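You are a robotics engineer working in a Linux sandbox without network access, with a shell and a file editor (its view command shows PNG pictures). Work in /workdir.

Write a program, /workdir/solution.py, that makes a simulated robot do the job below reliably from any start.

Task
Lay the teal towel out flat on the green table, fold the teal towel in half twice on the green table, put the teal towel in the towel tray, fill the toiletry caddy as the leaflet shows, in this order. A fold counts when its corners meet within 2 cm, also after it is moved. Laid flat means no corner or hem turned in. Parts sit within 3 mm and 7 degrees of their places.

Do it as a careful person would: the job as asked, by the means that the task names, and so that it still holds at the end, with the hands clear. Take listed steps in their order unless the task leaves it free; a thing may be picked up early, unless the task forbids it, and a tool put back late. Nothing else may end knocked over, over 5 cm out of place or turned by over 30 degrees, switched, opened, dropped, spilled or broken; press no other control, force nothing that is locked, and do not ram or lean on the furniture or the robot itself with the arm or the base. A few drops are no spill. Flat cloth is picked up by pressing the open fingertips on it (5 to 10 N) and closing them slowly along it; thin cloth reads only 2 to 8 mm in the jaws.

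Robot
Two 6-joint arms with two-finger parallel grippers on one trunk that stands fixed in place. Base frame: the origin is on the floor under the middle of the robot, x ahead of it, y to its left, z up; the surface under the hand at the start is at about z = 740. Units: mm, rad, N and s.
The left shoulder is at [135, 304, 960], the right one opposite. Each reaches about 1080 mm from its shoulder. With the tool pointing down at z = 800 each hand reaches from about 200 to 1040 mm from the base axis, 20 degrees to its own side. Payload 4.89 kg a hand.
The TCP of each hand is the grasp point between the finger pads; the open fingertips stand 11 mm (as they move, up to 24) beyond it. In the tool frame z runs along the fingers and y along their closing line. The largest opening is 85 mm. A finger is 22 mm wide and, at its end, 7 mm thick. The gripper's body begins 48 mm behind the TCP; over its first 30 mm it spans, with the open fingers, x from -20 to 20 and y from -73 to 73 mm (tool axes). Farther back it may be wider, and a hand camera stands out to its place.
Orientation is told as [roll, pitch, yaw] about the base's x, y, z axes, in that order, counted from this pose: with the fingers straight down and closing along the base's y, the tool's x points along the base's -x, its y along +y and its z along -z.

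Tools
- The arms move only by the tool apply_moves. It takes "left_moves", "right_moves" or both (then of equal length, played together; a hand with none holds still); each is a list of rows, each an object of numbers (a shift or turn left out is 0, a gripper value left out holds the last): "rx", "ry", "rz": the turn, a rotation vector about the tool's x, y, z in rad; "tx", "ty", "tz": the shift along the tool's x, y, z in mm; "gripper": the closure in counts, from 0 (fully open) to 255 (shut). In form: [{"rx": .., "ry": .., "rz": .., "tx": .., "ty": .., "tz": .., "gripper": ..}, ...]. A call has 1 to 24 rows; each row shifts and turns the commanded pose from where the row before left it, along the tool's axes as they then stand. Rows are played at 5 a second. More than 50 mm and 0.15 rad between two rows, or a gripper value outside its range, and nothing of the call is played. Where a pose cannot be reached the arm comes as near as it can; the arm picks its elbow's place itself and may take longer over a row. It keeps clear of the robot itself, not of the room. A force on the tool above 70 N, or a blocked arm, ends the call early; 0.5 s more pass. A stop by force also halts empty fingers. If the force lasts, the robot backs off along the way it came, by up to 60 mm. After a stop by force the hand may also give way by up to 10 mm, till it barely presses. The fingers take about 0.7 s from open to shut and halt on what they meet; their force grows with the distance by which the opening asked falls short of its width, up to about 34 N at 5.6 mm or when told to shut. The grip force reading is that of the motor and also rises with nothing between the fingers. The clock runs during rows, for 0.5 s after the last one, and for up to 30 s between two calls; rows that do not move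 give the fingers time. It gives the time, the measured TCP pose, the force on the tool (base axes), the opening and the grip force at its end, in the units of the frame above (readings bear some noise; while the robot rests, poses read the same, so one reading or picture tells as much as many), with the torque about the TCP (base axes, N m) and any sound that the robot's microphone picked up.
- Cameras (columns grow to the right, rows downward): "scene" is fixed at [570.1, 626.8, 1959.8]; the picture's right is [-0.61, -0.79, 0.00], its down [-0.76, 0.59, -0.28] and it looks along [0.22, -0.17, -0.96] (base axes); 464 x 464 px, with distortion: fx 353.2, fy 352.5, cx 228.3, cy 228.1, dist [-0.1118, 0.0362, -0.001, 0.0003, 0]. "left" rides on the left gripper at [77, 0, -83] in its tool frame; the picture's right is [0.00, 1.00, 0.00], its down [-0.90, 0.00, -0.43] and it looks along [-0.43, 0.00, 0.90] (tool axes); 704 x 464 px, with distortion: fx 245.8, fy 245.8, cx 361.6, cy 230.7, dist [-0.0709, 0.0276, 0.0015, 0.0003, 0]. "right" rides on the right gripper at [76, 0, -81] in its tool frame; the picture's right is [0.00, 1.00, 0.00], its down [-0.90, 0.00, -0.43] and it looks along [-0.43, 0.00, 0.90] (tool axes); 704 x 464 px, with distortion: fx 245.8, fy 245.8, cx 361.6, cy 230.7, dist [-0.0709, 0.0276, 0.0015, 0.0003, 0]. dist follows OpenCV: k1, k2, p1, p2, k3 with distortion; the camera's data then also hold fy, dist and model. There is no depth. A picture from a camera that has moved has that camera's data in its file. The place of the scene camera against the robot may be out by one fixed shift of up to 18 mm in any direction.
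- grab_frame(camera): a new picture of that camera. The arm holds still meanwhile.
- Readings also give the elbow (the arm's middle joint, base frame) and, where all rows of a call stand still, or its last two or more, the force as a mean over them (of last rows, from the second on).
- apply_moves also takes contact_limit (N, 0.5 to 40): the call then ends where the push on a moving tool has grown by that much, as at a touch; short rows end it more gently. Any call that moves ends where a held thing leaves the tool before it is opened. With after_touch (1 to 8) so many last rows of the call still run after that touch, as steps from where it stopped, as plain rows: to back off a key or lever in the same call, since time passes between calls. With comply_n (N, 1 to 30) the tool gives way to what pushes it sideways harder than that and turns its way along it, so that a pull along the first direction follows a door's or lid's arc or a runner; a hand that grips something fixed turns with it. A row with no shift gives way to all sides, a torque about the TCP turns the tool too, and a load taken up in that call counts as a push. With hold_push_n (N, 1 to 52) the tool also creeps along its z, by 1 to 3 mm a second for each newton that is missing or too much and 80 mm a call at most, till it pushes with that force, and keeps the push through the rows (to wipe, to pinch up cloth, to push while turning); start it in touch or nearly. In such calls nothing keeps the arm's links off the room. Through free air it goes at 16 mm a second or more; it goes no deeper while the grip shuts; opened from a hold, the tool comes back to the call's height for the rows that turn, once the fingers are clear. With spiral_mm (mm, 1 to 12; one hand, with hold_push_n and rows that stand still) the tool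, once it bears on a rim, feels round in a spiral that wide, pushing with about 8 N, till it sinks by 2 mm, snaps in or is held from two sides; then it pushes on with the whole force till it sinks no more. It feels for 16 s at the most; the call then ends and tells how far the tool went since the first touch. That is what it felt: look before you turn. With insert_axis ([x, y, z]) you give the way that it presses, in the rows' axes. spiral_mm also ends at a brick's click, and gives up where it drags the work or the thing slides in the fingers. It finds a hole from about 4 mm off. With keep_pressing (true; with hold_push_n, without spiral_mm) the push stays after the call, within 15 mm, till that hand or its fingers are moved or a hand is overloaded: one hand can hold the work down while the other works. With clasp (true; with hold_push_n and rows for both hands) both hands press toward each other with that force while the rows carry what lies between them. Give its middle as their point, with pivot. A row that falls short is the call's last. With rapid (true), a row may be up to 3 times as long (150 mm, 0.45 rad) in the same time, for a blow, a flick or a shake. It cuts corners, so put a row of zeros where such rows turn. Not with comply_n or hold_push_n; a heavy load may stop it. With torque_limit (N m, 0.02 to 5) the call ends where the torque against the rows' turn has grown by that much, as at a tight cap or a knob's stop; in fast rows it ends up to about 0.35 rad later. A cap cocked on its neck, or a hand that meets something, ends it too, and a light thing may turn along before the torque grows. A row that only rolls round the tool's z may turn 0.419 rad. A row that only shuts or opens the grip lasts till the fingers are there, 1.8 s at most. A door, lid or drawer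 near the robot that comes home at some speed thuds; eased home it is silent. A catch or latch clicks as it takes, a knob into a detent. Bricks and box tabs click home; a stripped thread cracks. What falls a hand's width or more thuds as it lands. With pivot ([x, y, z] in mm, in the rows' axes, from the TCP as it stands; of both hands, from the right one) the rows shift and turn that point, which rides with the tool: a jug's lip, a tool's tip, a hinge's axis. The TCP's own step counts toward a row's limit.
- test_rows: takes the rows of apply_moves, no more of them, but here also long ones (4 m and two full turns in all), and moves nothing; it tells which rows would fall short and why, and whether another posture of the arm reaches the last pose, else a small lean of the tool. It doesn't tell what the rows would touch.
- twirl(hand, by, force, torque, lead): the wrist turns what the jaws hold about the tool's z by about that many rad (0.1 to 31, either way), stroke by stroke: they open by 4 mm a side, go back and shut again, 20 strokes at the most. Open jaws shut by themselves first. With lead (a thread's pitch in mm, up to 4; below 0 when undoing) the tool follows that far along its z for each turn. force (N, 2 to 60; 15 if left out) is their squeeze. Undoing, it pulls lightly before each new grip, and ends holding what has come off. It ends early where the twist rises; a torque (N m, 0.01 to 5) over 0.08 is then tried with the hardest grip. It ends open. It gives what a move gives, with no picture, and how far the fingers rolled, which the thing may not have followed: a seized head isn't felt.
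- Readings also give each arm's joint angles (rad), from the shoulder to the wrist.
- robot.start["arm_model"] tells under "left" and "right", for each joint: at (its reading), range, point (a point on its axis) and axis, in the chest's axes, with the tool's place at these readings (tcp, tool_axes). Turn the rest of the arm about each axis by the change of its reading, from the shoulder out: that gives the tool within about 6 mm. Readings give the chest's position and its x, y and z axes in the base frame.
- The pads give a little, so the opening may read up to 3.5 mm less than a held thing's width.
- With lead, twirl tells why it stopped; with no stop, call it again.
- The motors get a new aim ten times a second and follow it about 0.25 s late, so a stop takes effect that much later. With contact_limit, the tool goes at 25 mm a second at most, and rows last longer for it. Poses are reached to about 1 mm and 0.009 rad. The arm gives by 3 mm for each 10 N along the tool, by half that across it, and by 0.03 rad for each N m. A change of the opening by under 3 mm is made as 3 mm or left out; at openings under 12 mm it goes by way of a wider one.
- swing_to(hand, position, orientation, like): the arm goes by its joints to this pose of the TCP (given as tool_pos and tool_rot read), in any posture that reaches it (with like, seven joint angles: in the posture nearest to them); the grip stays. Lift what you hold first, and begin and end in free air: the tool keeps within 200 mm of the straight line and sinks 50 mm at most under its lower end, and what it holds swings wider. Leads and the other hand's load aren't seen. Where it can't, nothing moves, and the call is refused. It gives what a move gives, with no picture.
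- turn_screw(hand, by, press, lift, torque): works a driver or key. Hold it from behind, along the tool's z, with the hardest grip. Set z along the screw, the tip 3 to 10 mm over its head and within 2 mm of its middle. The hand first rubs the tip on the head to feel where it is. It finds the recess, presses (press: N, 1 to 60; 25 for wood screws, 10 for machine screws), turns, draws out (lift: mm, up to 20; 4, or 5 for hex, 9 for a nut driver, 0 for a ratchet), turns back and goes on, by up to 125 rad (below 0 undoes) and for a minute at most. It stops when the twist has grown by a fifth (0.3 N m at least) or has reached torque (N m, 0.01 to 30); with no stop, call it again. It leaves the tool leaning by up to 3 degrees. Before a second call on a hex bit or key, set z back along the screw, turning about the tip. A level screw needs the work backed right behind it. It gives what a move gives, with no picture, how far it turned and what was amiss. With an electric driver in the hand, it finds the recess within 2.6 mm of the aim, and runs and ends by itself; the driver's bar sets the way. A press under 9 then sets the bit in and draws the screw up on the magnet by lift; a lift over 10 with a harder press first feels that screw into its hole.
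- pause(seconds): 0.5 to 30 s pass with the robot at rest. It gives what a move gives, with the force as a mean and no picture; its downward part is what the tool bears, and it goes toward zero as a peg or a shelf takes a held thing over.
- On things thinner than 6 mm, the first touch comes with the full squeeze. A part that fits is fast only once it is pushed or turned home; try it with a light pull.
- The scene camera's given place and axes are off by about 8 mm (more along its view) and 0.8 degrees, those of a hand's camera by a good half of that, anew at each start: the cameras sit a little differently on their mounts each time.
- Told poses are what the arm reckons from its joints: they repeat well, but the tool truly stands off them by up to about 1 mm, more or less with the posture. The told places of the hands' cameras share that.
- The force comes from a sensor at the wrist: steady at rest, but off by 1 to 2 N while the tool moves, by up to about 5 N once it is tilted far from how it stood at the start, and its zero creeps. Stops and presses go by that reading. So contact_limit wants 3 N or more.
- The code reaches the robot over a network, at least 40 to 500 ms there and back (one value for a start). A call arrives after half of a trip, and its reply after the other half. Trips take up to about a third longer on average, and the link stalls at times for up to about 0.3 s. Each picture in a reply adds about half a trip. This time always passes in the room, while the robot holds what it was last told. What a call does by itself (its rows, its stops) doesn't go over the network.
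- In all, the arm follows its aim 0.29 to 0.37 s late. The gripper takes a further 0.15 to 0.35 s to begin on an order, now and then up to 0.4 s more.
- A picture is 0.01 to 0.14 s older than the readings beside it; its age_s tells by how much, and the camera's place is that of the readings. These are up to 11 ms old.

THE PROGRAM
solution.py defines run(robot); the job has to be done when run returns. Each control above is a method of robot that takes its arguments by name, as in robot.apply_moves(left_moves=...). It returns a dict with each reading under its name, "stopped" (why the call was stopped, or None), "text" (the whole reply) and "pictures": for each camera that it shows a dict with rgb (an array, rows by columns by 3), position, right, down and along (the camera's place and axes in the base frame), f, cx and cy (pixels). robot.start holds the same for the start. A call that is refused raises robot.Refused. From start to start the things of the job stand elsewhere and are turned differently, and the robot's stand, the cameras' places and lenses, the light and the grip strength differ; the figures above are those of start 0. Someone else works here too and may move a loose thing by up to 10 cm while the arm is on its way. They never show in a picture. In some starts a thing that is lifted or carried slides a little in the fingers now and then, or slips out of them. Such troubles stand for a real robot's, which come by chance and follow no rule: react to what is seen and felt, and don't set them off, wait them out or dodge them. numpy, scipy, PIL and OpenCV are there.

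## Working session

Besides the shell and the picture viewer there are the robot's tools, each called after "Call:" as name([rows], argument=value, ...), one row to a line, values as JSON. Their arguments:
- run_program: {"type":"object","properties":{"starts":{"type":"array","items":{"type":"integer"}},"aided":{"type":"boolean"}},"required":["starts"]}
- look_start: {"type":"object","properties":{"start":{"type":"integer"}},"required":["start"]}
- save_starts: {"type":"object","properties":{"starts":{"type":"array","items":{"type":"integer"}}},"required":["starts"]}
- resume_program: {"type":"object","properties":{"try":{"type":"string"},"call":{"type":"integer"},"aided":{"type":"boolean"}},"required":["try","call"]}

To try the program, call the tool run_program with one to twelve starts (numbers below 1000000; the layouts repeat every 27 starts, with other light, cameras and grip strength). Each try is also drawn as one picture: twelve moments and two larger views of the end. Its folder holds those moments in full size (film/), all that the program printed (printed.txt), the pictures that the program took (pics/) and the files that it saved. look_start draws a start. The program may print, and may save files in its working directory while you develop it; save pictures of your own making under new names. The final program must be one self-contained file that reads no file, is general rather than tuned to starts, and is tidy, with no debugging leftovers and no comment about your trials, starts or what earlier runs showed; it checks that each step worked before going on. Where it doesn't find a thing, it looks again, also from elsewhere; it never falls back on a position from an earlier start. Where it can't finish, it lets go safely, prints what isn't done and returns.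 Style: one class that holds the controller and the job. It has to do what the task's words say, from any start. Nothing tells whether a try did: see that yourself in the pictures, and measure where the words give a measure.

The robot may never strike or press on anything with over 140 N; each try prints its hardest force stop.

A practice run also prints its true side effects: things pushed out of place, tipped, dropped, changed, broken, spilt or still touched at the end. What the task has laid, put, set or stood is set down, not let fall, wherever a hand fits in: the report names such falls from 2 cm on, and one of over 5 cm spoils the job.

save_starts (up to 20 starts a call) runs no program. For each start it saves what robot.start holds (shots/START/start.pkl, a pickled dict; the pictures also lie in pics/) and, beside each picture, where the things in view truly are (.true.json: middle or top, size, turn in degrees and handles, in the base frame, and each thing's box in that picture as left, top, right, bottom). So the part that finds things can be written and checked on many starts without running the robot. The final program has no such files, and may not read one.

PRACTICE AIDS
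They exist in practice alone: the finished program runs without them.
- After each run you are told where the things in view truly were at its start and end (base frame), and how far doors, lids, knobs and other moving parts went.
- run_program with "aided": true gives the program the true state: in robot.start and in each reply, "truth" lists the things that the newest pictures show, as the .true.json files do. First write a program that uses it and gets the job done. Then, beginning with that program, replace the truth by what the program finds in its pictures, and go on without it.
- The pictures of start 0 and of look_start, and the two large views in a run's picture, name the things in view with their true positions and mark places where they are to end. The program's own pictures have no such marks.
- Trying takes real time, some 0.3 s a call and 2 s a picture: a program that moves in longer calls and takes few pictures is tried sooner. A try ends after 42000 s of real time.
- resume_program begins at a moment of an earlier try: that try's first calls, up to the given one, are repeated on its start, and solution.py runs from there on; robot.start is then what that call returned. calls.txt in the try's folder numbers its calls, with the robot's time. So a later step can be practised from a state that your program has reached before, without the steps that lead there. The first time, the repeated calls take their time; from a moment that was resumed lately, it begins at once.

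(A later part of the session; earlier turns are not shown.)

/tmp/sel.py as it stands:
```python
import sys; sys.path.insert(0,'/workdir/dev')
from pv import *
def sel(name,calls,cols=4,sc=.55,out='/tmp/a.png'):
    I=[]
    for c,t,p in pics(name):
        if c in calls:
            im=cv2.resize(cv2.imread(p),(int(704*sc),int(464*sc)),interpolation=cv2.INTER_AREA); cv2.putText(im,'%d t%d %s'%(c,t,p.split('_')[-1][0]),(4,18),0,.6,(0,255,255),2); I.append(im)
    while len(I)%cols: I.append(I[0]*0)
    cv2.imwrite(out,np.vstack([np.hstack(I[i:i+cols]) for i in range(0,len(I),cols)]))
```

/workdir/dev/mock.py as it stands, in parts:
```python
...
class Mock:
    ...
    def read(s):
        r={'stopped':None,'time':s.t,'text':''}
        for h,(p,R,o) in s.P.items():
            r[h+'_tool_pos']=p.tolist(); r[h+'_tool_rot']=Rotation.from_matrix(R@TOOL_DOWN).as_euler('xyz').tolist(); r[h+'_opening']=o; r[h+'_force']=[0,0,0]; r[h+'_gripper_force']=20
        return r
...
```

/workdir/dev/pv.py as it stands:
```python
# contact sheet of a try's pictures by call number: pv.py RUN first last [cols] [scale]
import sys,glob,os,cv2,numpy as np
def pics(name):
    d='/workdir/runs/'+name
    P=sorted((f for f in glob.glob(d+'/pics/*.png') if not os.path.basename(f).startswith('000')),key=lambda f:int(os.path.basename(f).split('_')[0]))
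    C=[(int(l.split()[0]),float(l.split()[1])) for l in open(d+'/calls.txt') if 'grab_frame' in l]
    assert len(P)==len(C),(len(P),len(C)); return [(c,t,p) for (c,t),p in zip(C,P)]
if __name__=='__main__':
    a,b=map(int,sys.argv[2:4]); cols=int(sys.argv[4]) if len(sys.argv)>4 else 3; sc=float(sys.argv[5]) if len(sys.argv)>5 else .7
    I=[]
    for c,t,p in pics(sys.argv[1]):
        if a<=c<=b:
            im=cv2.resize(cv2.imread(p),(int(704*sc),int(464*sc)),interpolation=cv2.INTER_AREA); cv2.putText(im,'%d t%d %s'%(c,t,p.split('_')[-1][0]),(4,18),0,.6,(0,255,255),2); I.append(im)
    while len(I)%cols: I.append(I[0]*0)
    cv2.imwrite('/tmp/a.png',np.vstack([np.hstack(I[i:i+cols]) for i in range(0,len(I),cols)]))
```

View /tmp/a.png

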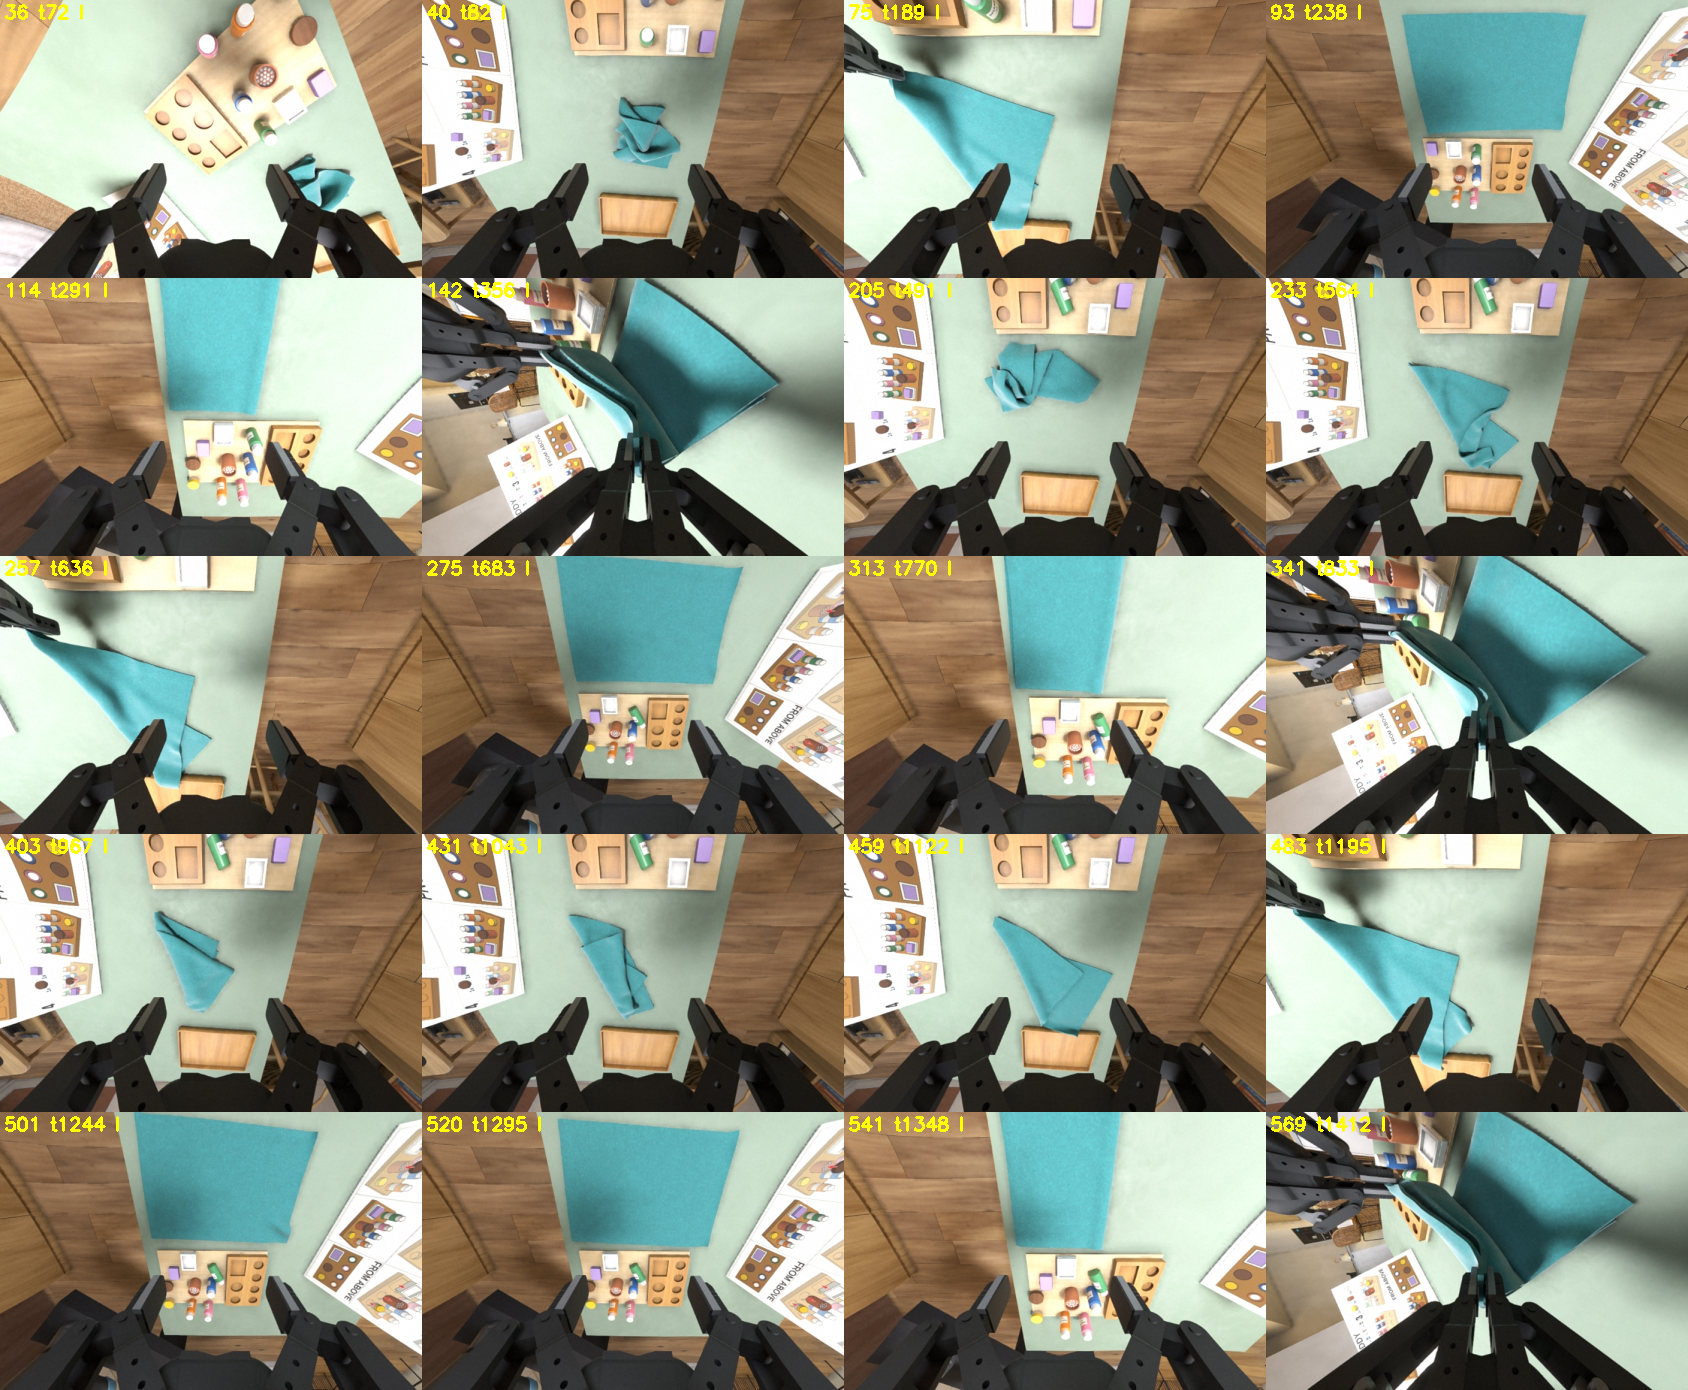

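```bash
cd /workdir && python3 - <<'E'
exec(open('/tmp/sel.py').read())
sel('061_start405',[114,116,124,126,142,153,155,186,188,205,207,215],3,.8)
E
sed -n 118,208p runs/061_start405/calls.txt | cut -c1-170
```

```text
118 302.1 s apply_moves
119 303.7 s apply_moves
120 306.7 s apply_moves
121 308.6 s apply_moves
122 310.2 s apply_moves
123 313.5 s apply_moves
124 313.6 s grab_frame
125 315.3 s apply_moves
126 315.4 s grab_frame
127 318.9 s apply_moves
128 322.0 s apply_moves
129 323.2 s apply_moves
130 324.9 s apply_moves
131 326.6 s apply_moves
132 328.3 s apply_moves
133 332.2 s apply_moves
134 334.9 s apply_moves
135 337.4 s apply_moves
136 338.5 s apply_moves
137 342.6 s apply_moves
138 344.1 s apply_moves
139 349.3 s apply_moves
140 354.8 s apply_moves
141 356.5 s apply_moves
142 356.6 s grab_frame
143 359.4 s apply_moves
144 359.5 s grab_frame
145 361.2 s apply_moves
146 362.6 s apply_moves
147 364.1 s apply_moves
148 365.6 s apply_moves
149 367.1 s apply_moves
150 368.6 s apply_moves
151 373.0 s apply_moves
152 377.9 s apply_moves
153 378.0 s grab_frame
154 380.1 s apply_moves
155 380.3 s grab_frame
156 386.2 s apply_moves
157 388.3 s apply_moves
158 388.4 s grab_frame
159 390.4 s apply_moves
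160 390.5 s grab_frame
161 393.0 s apply_moves
162 393.1 s grab_frame
163 395.7 s apply_moves
164 395.8 s grab_frame
165 398.4 s apply_moves
166 398.5 s grab_frame
167 401.1 s apply_moves
168 401.2 s grab_frame
169 403.2 s apply_moves
170 403.3 s grab_frame
171 406.4 s apply_moves
172 406.6 s grab_frame
173 408.5 s apply_moves
174 408.6 s grab_frame
175 412.4 s apply_moves
176 412.5 s grab_frame
177 414.0 s apply_moves
178 419.9 s apply_moves
179 422.8 s apply_moves
180 424.3 s apply_moves
181 428.9 s apply_moves
182 432.8 s apply_moves
183 438.2 s apply_moves
184 440.8 s apply_moves
185 445.7 s apply_moves
186 445.8 s grab_frame
187 448.6 s apply_moves
188 448.7 s grab_frame
189 450.4 s apply_moves
190 453.8 s apply_moves
191 456.3 s apply_moves
192 459.7 s apply_moves
193 461.2 s apply_moves
194 462.1 s apply_moves
195 463.6 s apply_moves
196 469.1 s apply_moves
197 470.2 s apply_moves
198 475.9 s apply_moves
199 479.2 s apply_moves
200 480.7 s apply_moves
201 482.2 s apply_moves
202 483.9 s apply_moves
203 488.1 s apply_moves
204 490.9 s apply_moves
205 491.0 s grab_frame
206 493.1 s apply_moves
207 493.2 s grab_frame
208 497.5 s apply_moves
```

View /tmp/a.png

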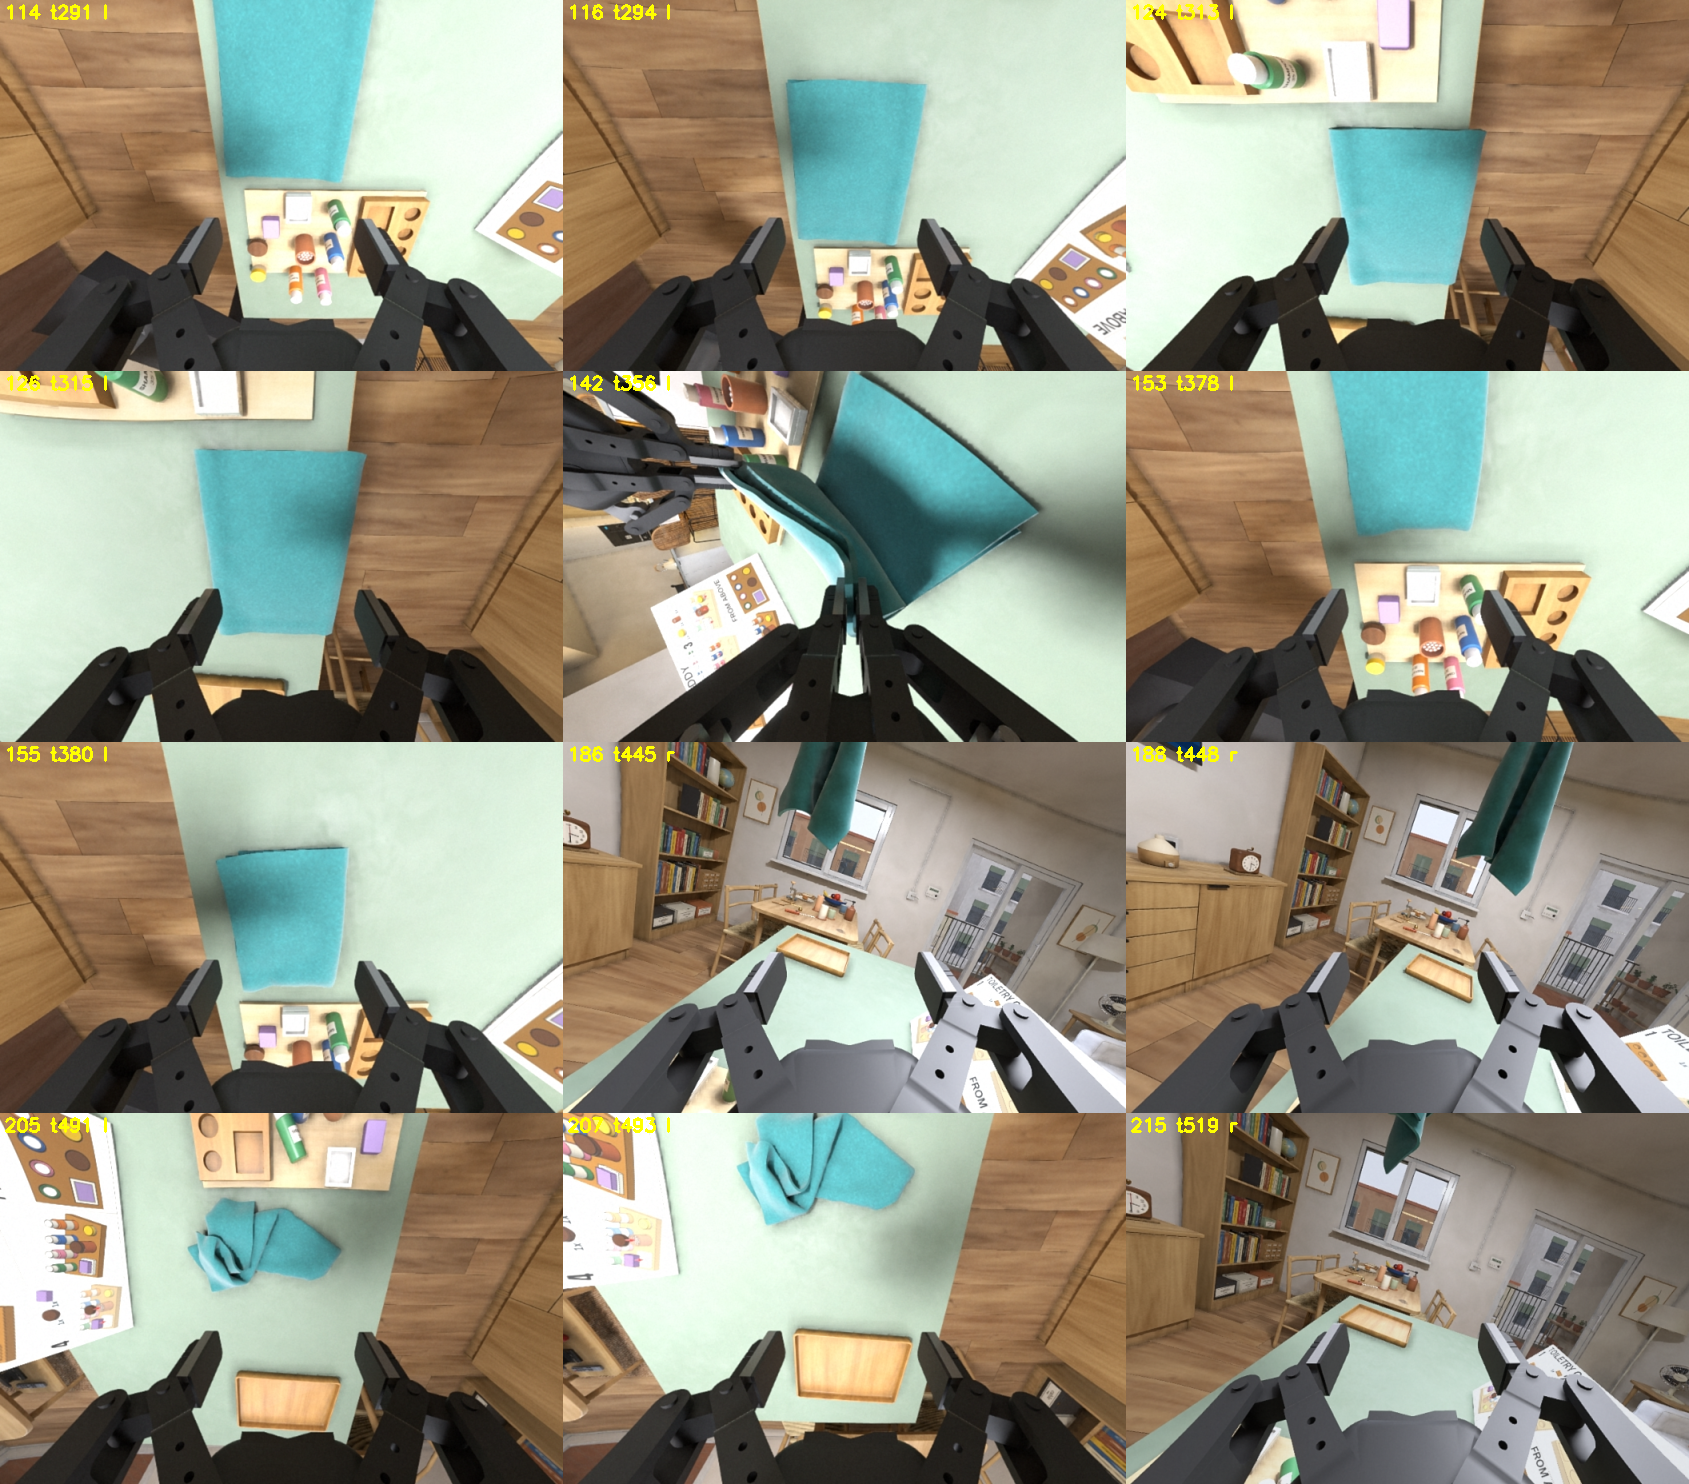

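View /workdir/runs/061_start405/film/05_470s.png

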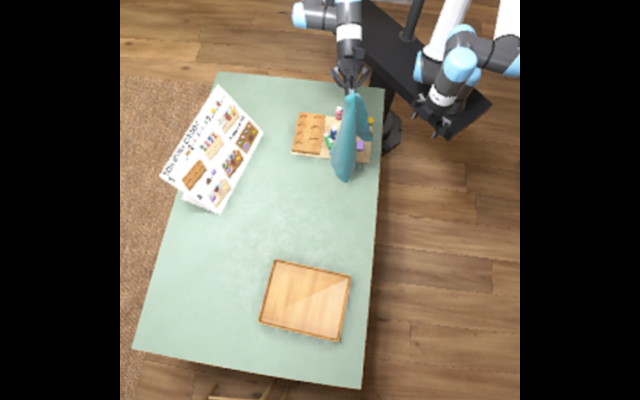

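```bash
cd /workdir && python3 - <<'E'
exec(open('/tmp/sel.py').read())
sel('061_start405',[649,655,657,659,661,668,679,681,683,685,808,832],3,.8,'/tmp/b.png')
E
cat dev/build.sh; ls dev; cat dev/r12.py 2>/dev/null
```

```text
#!/bin/bash
cd /workdir; cat src/[0-8]*.py dev/tail1.py dev/tail2.py dev/$1.py > solution.py; python3 -m py_compile solution.py; python3 -m pyflakes solution.py 2>/dev/null
bal.py
base.py
build.sh
cal021.pkl
drapep.py
e1.py
e10.py
e11.py
e12.py
e13.py
e14.py
e15.py
e16.py
e17.py
e18.py
e19.py
e2.py
e3.py
e4.py
e5.py
e6.py
e7.py
e8.py
e9.py
f1.py
f1b.py
f2.py
f3.py
flatsheet.py
fold1stat.py
foldstat.py
judge.py
lab1.py
lab2.py
labels.py
lane.py
last.sh
lay.py
lay2.py
layouts.py
leaf.py
leaf2.py
lg.sh
map.py
mk.py
mkx.py
mock.py
mock2.py
mont.py
off.py
oo.py
ortho.py
pinchstat.py
pk.py
pv.py
r1.py
r10.py
r11.py
r12.py
r2.py
r3.py
r4.py
r5.py
r6.py
r7.py
r8.py
r9.py
reachtab.py
replay.py
rx.py
sees.py
sheet.py
stack.py
t1.py
tail1.py
tail2.py
tailp.py
tails.py
tailt.py
tailv.py
takes.py
tray2.py
traytab.py
v1.py
v2.py
v3.py
v4.py
v5.py
vis.py
x1.py
x2.py
x3.py
class X(DevT):
    dropped=set(); rng=np.random.default_rng(1)
    def take(s,part,pose,yaw):
        r=super().take(part,pose,yaw)
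        if r and part not in s.dropped and part not in s.seated and part in BOTTLES:
            s.dropped.add(part)
            for _ in range(200):
                w=unit(s.rng.uniform(0,2*PI)); line=pose[:2]+np.arange(20,95,10)[:,None]*w; g=s.gap_to_others(part,line,s.table_z+12); uv=s.on_table(line[-1])
                if 17<g<30+_/3 and uv[1]>70 and uv[0]>-430: break
            A=attitude(yaw,-.6*w); s.shift(['left'],8*UP,rest=0); s.go(pose[:3]+(11-77)*UP-89*A[:,2],A,step=10)
            s.set_fingers(['left'],36); s.shift(['left'],-30*A[:,2]); s.last_seen={}; return False
        return r
    def grip_across(s,part,middle,cap):
        r=super().grip_across(part,middle,cap); t=s.T(part.name); s.g='o%d roll %.1f z%d/%d at %s'%(r[0],r[1][2,1],middle[2]-740,t['centre'][2]-740,fmt(s.on_table(middle))); return r
    def stand_up(s,part,*a):
        n=s.robot.n; super().stand_up(part,*a); print('RESULT up #%d'%n,part.name[:5],s.g,part in s.last_seen)
_p=print
def print(*a):
    if str(a[0]).startswith(('RESULT faced','RESULT nudge','Trying again: the fingers do')): a=(' '+a[0],)+a[1:]
    _p(*a)
def run(robot):
    k=X(Spy(robot)); k.robot.watch=False; k.rng=np.random.default_rng(int(robot.start['pictures']['scene']['rgb'].sum()))
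    k.board = k.find_board(k.find_table()); k.calibrate('left'); k.find_edge(); k.see_towel(*WHOLE_LANE); k.park('right'); k.survey()
    for part in BOTTLES:
        why='attempts'
        try:
            for attempt in range(8):
                if part not in k.seated: k.put_in(part,attempt)
        except (RuntimeError,ValueError) as e: why=str(e)
        if part not in k.seated:
            t=k.T(part.name); print('FAILED',part.name,why,'#%d'%k.robot.n,k.on_table(np.array(t['centre'])).round(),t['foot_top_z'],t['tilt'])
    k.clear_away()
```

View /tmp/b.png

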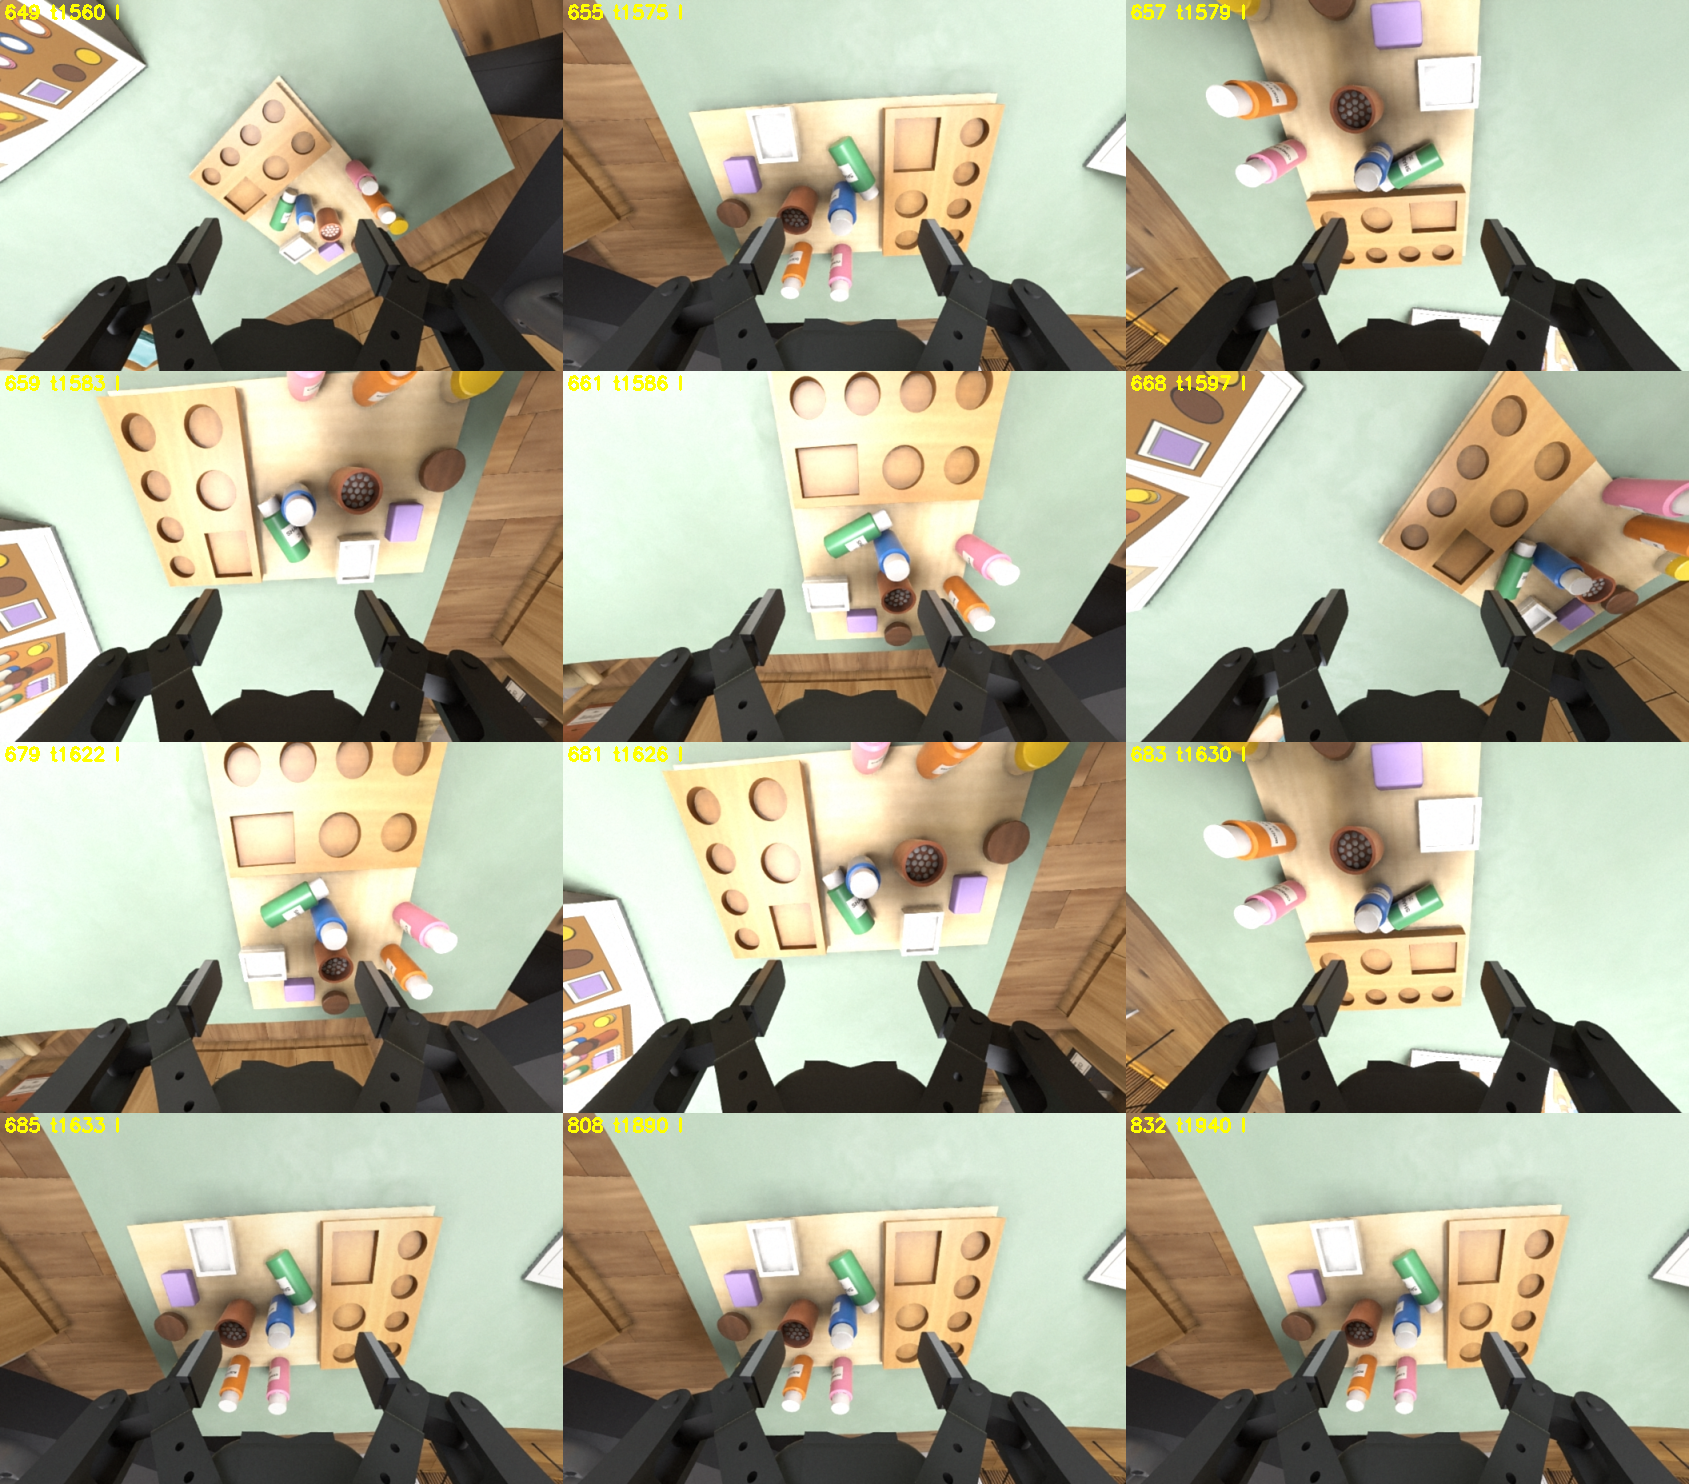

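```bash
cd /workdir && cat /tmp/ed.py; echo ----; cat dev/tail1.py dev/tail2.py | head -150; echo ----; cat dev/r7.py; echo ----; cat dev/r9.py; echo ----; cat /tmp/m12.py; echo; echo ----; cat dev/layouts.py | head -40
```

```text
import re
def sub(f,a,b,n=1):
    p='/workdir/src/'+f; s=open(p).read(); assert s.count(a)>=1,(f,a); open(p,'w').write(s.replace(a,b) if n==0 else s.replace(a,b,n))
def between(f,a,z,b):
    p='/workdir/src/'+f; s=open(p).read(); i=s.index(a); j=s.index(z,i) if z else len(s); open(p,'w').write(s[:i]+b+s[j:])
----


# ======================= dev harness
import builtins
def print(*a):
    with open('log.txt','a') as f: builtins.print(*a,file=f)
    if str(a[0]).startswith(('RESULT','FAILED','Trying')): builtins.print(*a)
np.set_printoptions(precision=1,suppress=True,linewidth=200)
NAMES=dict(zip([p.name for p in PARTS],['shampoo bottle','conditioner bottle','shower gel bottle','body lotion bottle','lip balm tin','cotton bud pot','soap dish','pot lid','lavender soap']))
class Spy:
    def __init__(s,r): s.r=r; s.start=r.start; s.truth={t['name']:t for t in r.start.get('truth') or []}; s.Refused=r.Refused; s.n=0; s.pics=0; s.was={}; s.watch=True; s.hard=''; s.time=0
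    def __getattr__(s,name):
        def call(**kw):
            r=getattr(s.r,name)(**kw); s.n+=1; s.time=r.get('time',s.time)
            for t in r.get('truth') or []:
                s.truth[t['name']]=t
                if s.watch and t['name']!='teal towel' and ('centre' in t or 'top' in t):
                    t=dict(t,centre=t.get('centre',t.get('top')))
                    o=s.was.setdefault(t['name'],t)
                    if norm(np.subtract(t['centre'],o['centre']))>3: print('RESULT MOVED #%d'%s.n,t['name'],np.subtract(t['centre'],o['centre']).round().tolist()); s.was[t['name']]=t
            if 'left_tool_pos' in r:
                extra=[l for l in r['text'].split('chest axes')[-1].split('\n')[1:] if l and 'changed by as much' not in l and 'stops so far' not in l]
                extra+=[l for l in r['text'].split('\n') if 'out of reach' in l]
                hard=[l for l in extra if 'hardest press' in l]; extra=[l for l in extra if 'hardest press' not in l]
                if hard and hard[0]!=s.hard: s.hard=hard[0]; print('RESULT #%d'%s.n,hard[0])
                if extra or (r['stopped'] and not kw.get('contact_limit')): print('    #%d'%s.n,str(r['stopped'])[:70],'|',' | '.join(extra)[:260])
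            return r
        return call
_fit=fit_outline; LASTFIT=[None]
def fit_outline(*a,**k):
    r=_fit(*a,**k); LASTFIT[0]=r; return r
class Dev(Housekeeper):
    def T(s,n): return s.robot.truth.get(NAMES.get(n,n))
    def say(s,*a): print('#%d t%d'%(s.robot.n,s.robot.time),*a)
    def inspect(s,part):
        r=super().inspect(part); t=s.T(part.name)
        s.say('inspect',part.name,r[0],'lying' if r[1] else '', (np.r_[r[0][:2]-t['centre'][:2],r[0][2]-t['foot_top_z'][1]],t['yaw'],t['tilt']) if t else ''); return r
    def take(s,part,pose,yaw):
        r=super().take(part,pose,yaw); s.say(' take',r,'check',LASTFIT[0][0][:2]-pose[:2],'%.2f'%LASTFIT[0][1],'at',s.pose('left')[0]-pose[:3],'open',s.opening('left'),s.reading['left_gripper_force']); return r
    def settle(s,point,axes,drop):
        n=s.robot.n; super().settle(point,axes,drop); p,R=s.pose('left'); s.say('  settle',s.robot.n-n,point-p-drop*R[:,2])
    def track_caddy(s,views):
        old=s.caddy.copy(); r=super().track_caddy(views); s.say('  caddy',True,'%.2f'%LASTFIT[0][1],(s.caddy-old)*[1,1,1,57.3]); return r
    def seat(s,part,axes,drop,offset):
        r=super().seat(part,axes,drop,offset); p,R=s.pose('left')
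        s.say(' seat',r,'foot over caddy top %.1f'%(p[2]-drop-s.caddy[2]),'xy',(p+drop*R[:,2])[:2]-s.place_of(part),'F',s.reading['left_force'],'open',s.opening('left')); return r
    def report(s):
        c=s.T('toiletry caddy')
        if not c: return
        a=math.radians(c['yaw']); print('caddy',c['centre'],c['yaw'],c['tilt'])
        for p in PARTS:
            t=s.T(p.name); print('  %-15s'%p.name,turned(np.subtract(t['centre'][:2],c['centre'][:2]),-a)-p.place,t['foot_top_z'],'yaw',wrap(t['yaw']-c['yaw'],360),'tilt',t['tilt'])
def fmt(a): return '('+','.join('%d'%round(x) for x in np.ravel(a))+')'
class DevT(Dev):
    def tw(s,tag):
        t=s.T('teal towel')
        if not t: return s.say(tag)
        K=np.array(t['own_corners']); Q=np.c_[s.on_table(K),K[:,2]-740]
        s.say(tag,' '.join(fmt(q) for q in Q),'open',t['lies_open'],'top',int(t['top_z']-740))
        return Q
    def see_towel(s,*a,**k):
        if s.robot.time>s.limit and a[2]==1: raise RuntimeError('time')
        r=super().see_towel(*a,**k); s.save(); s.tw('SEE'); print('      area %.3f'%(r.area/295/410),'box',fmt(np.sort(cv2.minAreaRect(r.line.astype(np.float32))[1])),'room %d'%s.room(r.line).min(),' '.join(fmt(c.point)+'f%.0f'%c.flaw for c in r.corners)); return r
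    def corner_near(s,views,point,*a):
        try: r=super().corner_near(views,point,*a)
        finally: s.tw('NEAR '+fmt(point))
        print('      found',r[0].point,'f%.0f'%r[0].flaw); return r
    def pinch(s,poses,*a,**k):
        try: super().pinch(poses,*a,**k)
        finally: s.say('pinch',*[h[0]+fmt(s.tip(h))+' o%.1f'%s.opening(h) for h in poses],'|',*['x%d l%.2f'%(wrap(math.degrees(s.heading-bearing(p[1][:,0])),360),norm(p[1][:2,2])) for p in poses.values()])
    def carry(s,*st,**k):
        try: super().carry(*st,**k)
        finally:
            e={h:s.pose(h)[0]-st[-1][h][0] for h in st[-1]}
            s.tw(' carry '+' '.join(h[0]+fmt(s.tip(h))+(' OFF'+fmt(e[h]) if norm(e[h])>6 else '')+(' F%d'%norm(s.reading[h+'_force']) if norm(s.reading[h+'_force'])>6 else '') for h in st[0])+' |')
    def find_tail(s,*a):
        r=super().find_tail(*a); K=np.array(s.T('teal towel')['own_corners']); K=K[K[:,2].argmin()]
        s.tw('tailseen '+('None' if r is None else fmt(np.r_[s.on_table(r),r[2]-740])+' err'+fmt(np.r_[s.on_table(r)-s.on_table(K),r[2]-K[2]]))+' |'); return r
    def take_tail(s,*a):
        super().take_tail(*a); K=np.array(s.T('teal towel')['own_corners']); d=lambda h:np.sort(norm(np.c_[s.on_table(K),K[:,2]-740]-s.tip(h)))
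        s.say('tail r%s o%.1f'%(fmt(s.tip('right')),s.opening('right')),'R to corners',fmt(d('right')),'L',fmt(d('left')))
    def take_stack(s,*a):
        super().take_stack(*a); s.gap('lifted D%d'%a[1],2)
    def do_caddy(s):
        s.robot.watch=False; super().do_caddy()
    def calibrate(s,h):
        super().calibrate(h); s.say('cal',h,s.caddy*[1,1,1,57.3],s.mount[h]*[1,1,1,57.3,57.3,57.3],'%.2f'%LASTFIT[0][1])
    def save(s):
        import pickle,zlib
        open('state.bin','wb').write(zlib.compress(pickle.dumps({k:({PARTS.index(p):x for p,x in v.items()} if k=='last_seen' else v) for k,v in s.__dict__.items() if k in('mount','tints','table_z','origin','heading','board','caddy','last_seen')})))
    def load(s,blob):
        import pickle,zlib,base64
        s.__dict__.update(pickle.loads(zlib.decompress(base64.b64decode(blob)))); s.last_seen={PARTS[i]:x for i,x in s.last_seen.items()}
    def slide(s,*a):
        s.tw(' preslide'); super().slide(*a); s.tw(' slid')
    def lower_edge(s,*a):
        r=super().lower_edge(*a); s.say('  lower',r*[1,1,57.3]); return r
    def take_side(s,*a):
        r=super().take_side(*a); s.tw(' side inset %.0f l%s o%.1f'%(0,fmt(s.tip('left')),s.opening('left'))); return r
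    def label_facing(s,part,pose,views):
        r=super().label_facing(part,pose,views); t=s.T(part.name); s.say('  label err',t and '%.0f'%wrap(math.degrees(r)+90-t['yaw'],360)); return r
    def misplaced(s):
        r=super().misplaced(); print('RESULT misplaced',[p.name for p in r],'t%d'%s.robot.time); s.report(); return r
    def let_go(s,*a,**k):
        super().let_go(*a,**k); s.tw(' letgo')
    def flat_spot(s):
        r=super().flat_spot(); s.say('  flatspot',r*[1,1,57.3]); return r
    def fold_spot(s):
        r=super().fold_spot(); s.say('  foldspot',r*[1,1,57.3]); return r
    def find_tray(s):
        r=super().find_tray(); t=s.T('towel tray inside'); s.say('tray',r if r is None else r*[1,1,57.3],t and (s.on_table(np.array(t['top'])),wrap(math.degrees(s.heading)-t['yaw'],180))); return r
    def gap(s,tag,pairs):
        Q=s.tw(tag)
        if Q is None: return
        if pairs==1:
            m=min(([(0,1),(3,2)],[(0,3),(1,2)]),key=lambda m:sum(norm(Q[i,:2]-Q[j,:2]) for i,j in m))
            out=sorted((Q[i,0],(Q[i]-Q[j])[:2]*np.sign(Q[i,2]-Q[j,2])) for i,j in m)
            print('RESULT',tag,'top-bottom',[o[1].round() .tolist() for o in out])
        else:
            Q=Q[Q[:,2].argsort()]; print('RESULT',tag,'max %.0f'%max(norm(a[:2]-b[:2]) for a in Q for b in Q),' '.join(fmt(q-Q[0]) for q in Q[1:]))
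    def drape(s,*a):
        h=super().drape(*a); s.say('  drape',{n:np.round(c.cell_contents,1).tolist() for n,c in zip(h.__code__.co_freevars,h.__closure__) if n in('lead','width','roll')}); return h
    def is_flat(s,shape):
        r=super().is_flat(shape)
        if r: print('RESULT flat t%d'%s.robot.time)
        return r
    forced=0; late=False; limit=1e9
    def is_folded(s,shape,folds,slack):
        r=super().is_folded(shape,folds,slack); s.gap('fold%d%s %s box%s t%d'%(folds,'T'*int(slack>15),r,fmt(np.sort(cv2.minAreaRect(shape.line.astype(np.float32))[1])),s.robot.time),folds)
        if folds==2 and slack>15 and s.collect and s.last!=s.nput:
            s.last=s.nput; s.rec=[]; C=s.rectangle(shape)[0].point
            for i,w in enumerate((-.3,.25,.8,1.35,1.9)): s.look_from(np.r_[C-90*unit(w),80],np.r_[C,15],i==0)
            s.rise(190); s.dump('tray',C)
        if folds==2 and s.collect and slack<15: return super().is_folded(shape,folds,20)
        if folds==2 and s.forced and (slack>15)==s.late:
            s.forced-=1; r=False
        return r
    collect=False; last=0; nput=0; rec=[]
    def put_in_tray(s,*a):
        s.nput+=1; return super().put_in_tray(*a)
    def look_from(s,*a):
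        v=super().look_from(*a)
        if 'rgb' in v: s.rec.append({k:v[k] for k in('position','axes','dist','cx','cy','f','fy')}|{'told':v['told'][0]})
        return v
    def dump(s,kind,C):
        import pickle
        pickle.dump(dict(kind=kind,C=C,Q=s.tw(kind),views=s.rec,tint=s.tints['left'][1]),open('peek_%d.bin'%s.robot.n,'wb'))
    def loose_corners(s,shape):
        s.rec=[]; r=super().loose_corners(shape); s.dump('table',s.rectangle(shape)[2].point); return r
    def corner_gap(s,shape):
----
def run(robot):
    k=DevT(Spy(robot)); k.limit=1300; k.setup()
    try:
        k.do_towel(); print('RESULT towel done t%d'%k.robot.time)
        k.do_caddy()
    except RuntimeError as e: print('FAILED',e)
    k.clear_away()
----
class X(DevT):
    def put_in(s,part,attempt):
        if attempt: print('RESULT retry',part.name,attempt,'#%d'%s.robot.n)
        return super().put_in(part,attempt)
    def bring(s,part,*a):
        r=super().bring(part,*a); s.say(' bring',r)
        if not r: print('RESULT bring failed',part.name,'#%d'%s.robot.n,str(s.reading['stopped'])[:40],s.opening('left'))
        return r
    def caddy_is_below(s,load):
        r=super().caddy_is_below(load); s.say('  below %.2f'%LASTFIT[0][1])
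        if not r: print('RESULT not below #%d'%s.robot.n)
        return r
    def play(s,rows,**o):
        if 'spiral_mm' in o: print('RESULT spiral #%d'%s.robot.n,len(s.seated))
        return super().play(rows,**o)
    def report(s):
        super().report(); c=s.T('toiletry caddy'); a=math.radians(c['yaw'])
        print('RESULT off %.1f'%max(norm(turned(np.subtract(s.T(p.name)['centre'][:2],c['centre'][:2]),-a)-p.place) for p in PARTS),
              'yaw %.0f'%max(abs(wrap(s.T(p.name)['yaw']-c['yaw'],360)) for p in BOTTLES),'tilt',max(s.T(p.name)['tilt'] for p in PARTS))
_p=print
def print(*a):
    if str(a[0]).startswith(('RESULT faced','RESULT nudge')): a=(' '+a[0],)+a[1:]
    _p(*a)
def run(robot):
    k=X(Spy(robot)); k.robot.watch=False
    k.board = k.find_board(k.find_table()); k.calibrate('left'); k.find_edge(); k.see_towel(*WHOLE_LANE)
    try: k.do_caddy()
    except RuntimeError as e: print('FAILED',e)
    k.clear_away()
----
exec(open('/workdir/dev/mock.py').read().split('def rect')[0])
for i in map(int,sys.argv[1:]):
    T=truth(i); K=k=getattr(S,'X',DevT)(Spy(Mock())); k.robot.truth=T; k.heading=PI/4; k.origin=np.array(T['green table']['top'][:2])-421*unit(-PI/4)
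    c=T['toiletry caddy']; k.caddy=np.r_[c['centre'][:2],769,math.radians(c['yaw'])]; k.board=k.on_table(np.array(T['toiletries board'].get('top',T['toiletries board'].get('centre'))))
    seen={p:(np.r_[T[n]['centre'][:2],T[n]['foot_top_z'][1],math.radians(T[n]['yaw'])],False) for p,n in zip(PARTS,NAMES.values())}
    k.look=lambda c='left',load=None:{'position':k.pose(c)[0]+k.pose(c)[1]@(77,0,-83),'tint':None}
    S.share=lambda v,c,p:np.ones(p.shape[:2])
    S.fit_outline=lambda v,m,g,*a,**kw:(np.array(g,float),.65); S.LASTFIT[0]=(np.zeros(6),1)
    k.find_part=lambda v,p,*a:seen[p]; k.label_facing=lambda p,pose,v:k.caddy[3]-PI/2 if p in k.seated else pose[3]-PI/2
    k.holds=lambda w:True
    k.survey(); k.stand_up(PARTS[3],seen[PARTS[3]][0]-(0,0,48,0),[]); k.survey(); k.stand_up(PARTS[2],seen[PARTS[2]][0]-(15,0,48,0),[])
    k.do_caddy(); print(i,'time',int(k.robot.time))

----
import sys; sys.path.insert(0,'/workdir'); sys.path.insert(0,'/workdir/dev')
from solution import *
import builtins; print=builtins.print
from vis import truth
for i in map(int,sys.argv[1:]):
    T=truth(i); k=Housekeeper.__new__(Housekeeper); k.heading=PI/4; k.table_z=740; k.origin=np.array(T['green table']['top'][:2])-421*unit(-PI/4)
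    def box(t,size): return k.on_table(turned(np.array([(-1,-1),(-1,1),(1,1),(1,-1)])*size/2,math.radians(t['yaw']))+t.get('top',t.get('centre'))[:2])
    tr=box(T['towel tray inside'],(240,300)); bo=box(T['toiletries board'],(220,345)); ca=box(T['toiletry caddy'],(200,122))
    near=[(n.split()[0][:5],fmt(k.on_table(np.array(t['centre'])))+('L' if t.get('tilt',0)>30 else '')) for n,t in T.items() if 'bottle' in n and (k.on_table(np.array(t['centre']))[0]>-300 or t.get('tilt',0)>30)]
    print(i,'yaw',T['green table']['yaw'],'R',fmt(k.on_table(ARM_BASE['right'])),'tray',fmt(tr[tr[:,0].argmin()]),'%.0f'%wrap(45-T['towel tray inside']['yaw'],180),'minv %d'%tr[:,1].min(),'board',fmt(bo[bo[:,0].argmax()]),'caddy',fmt(ca[ca[:,0].argmax()]),'towel',fmt(k.on_table(np.array(T['teal towel']['centre']))),' '.join(a+b for a,b in near))
```

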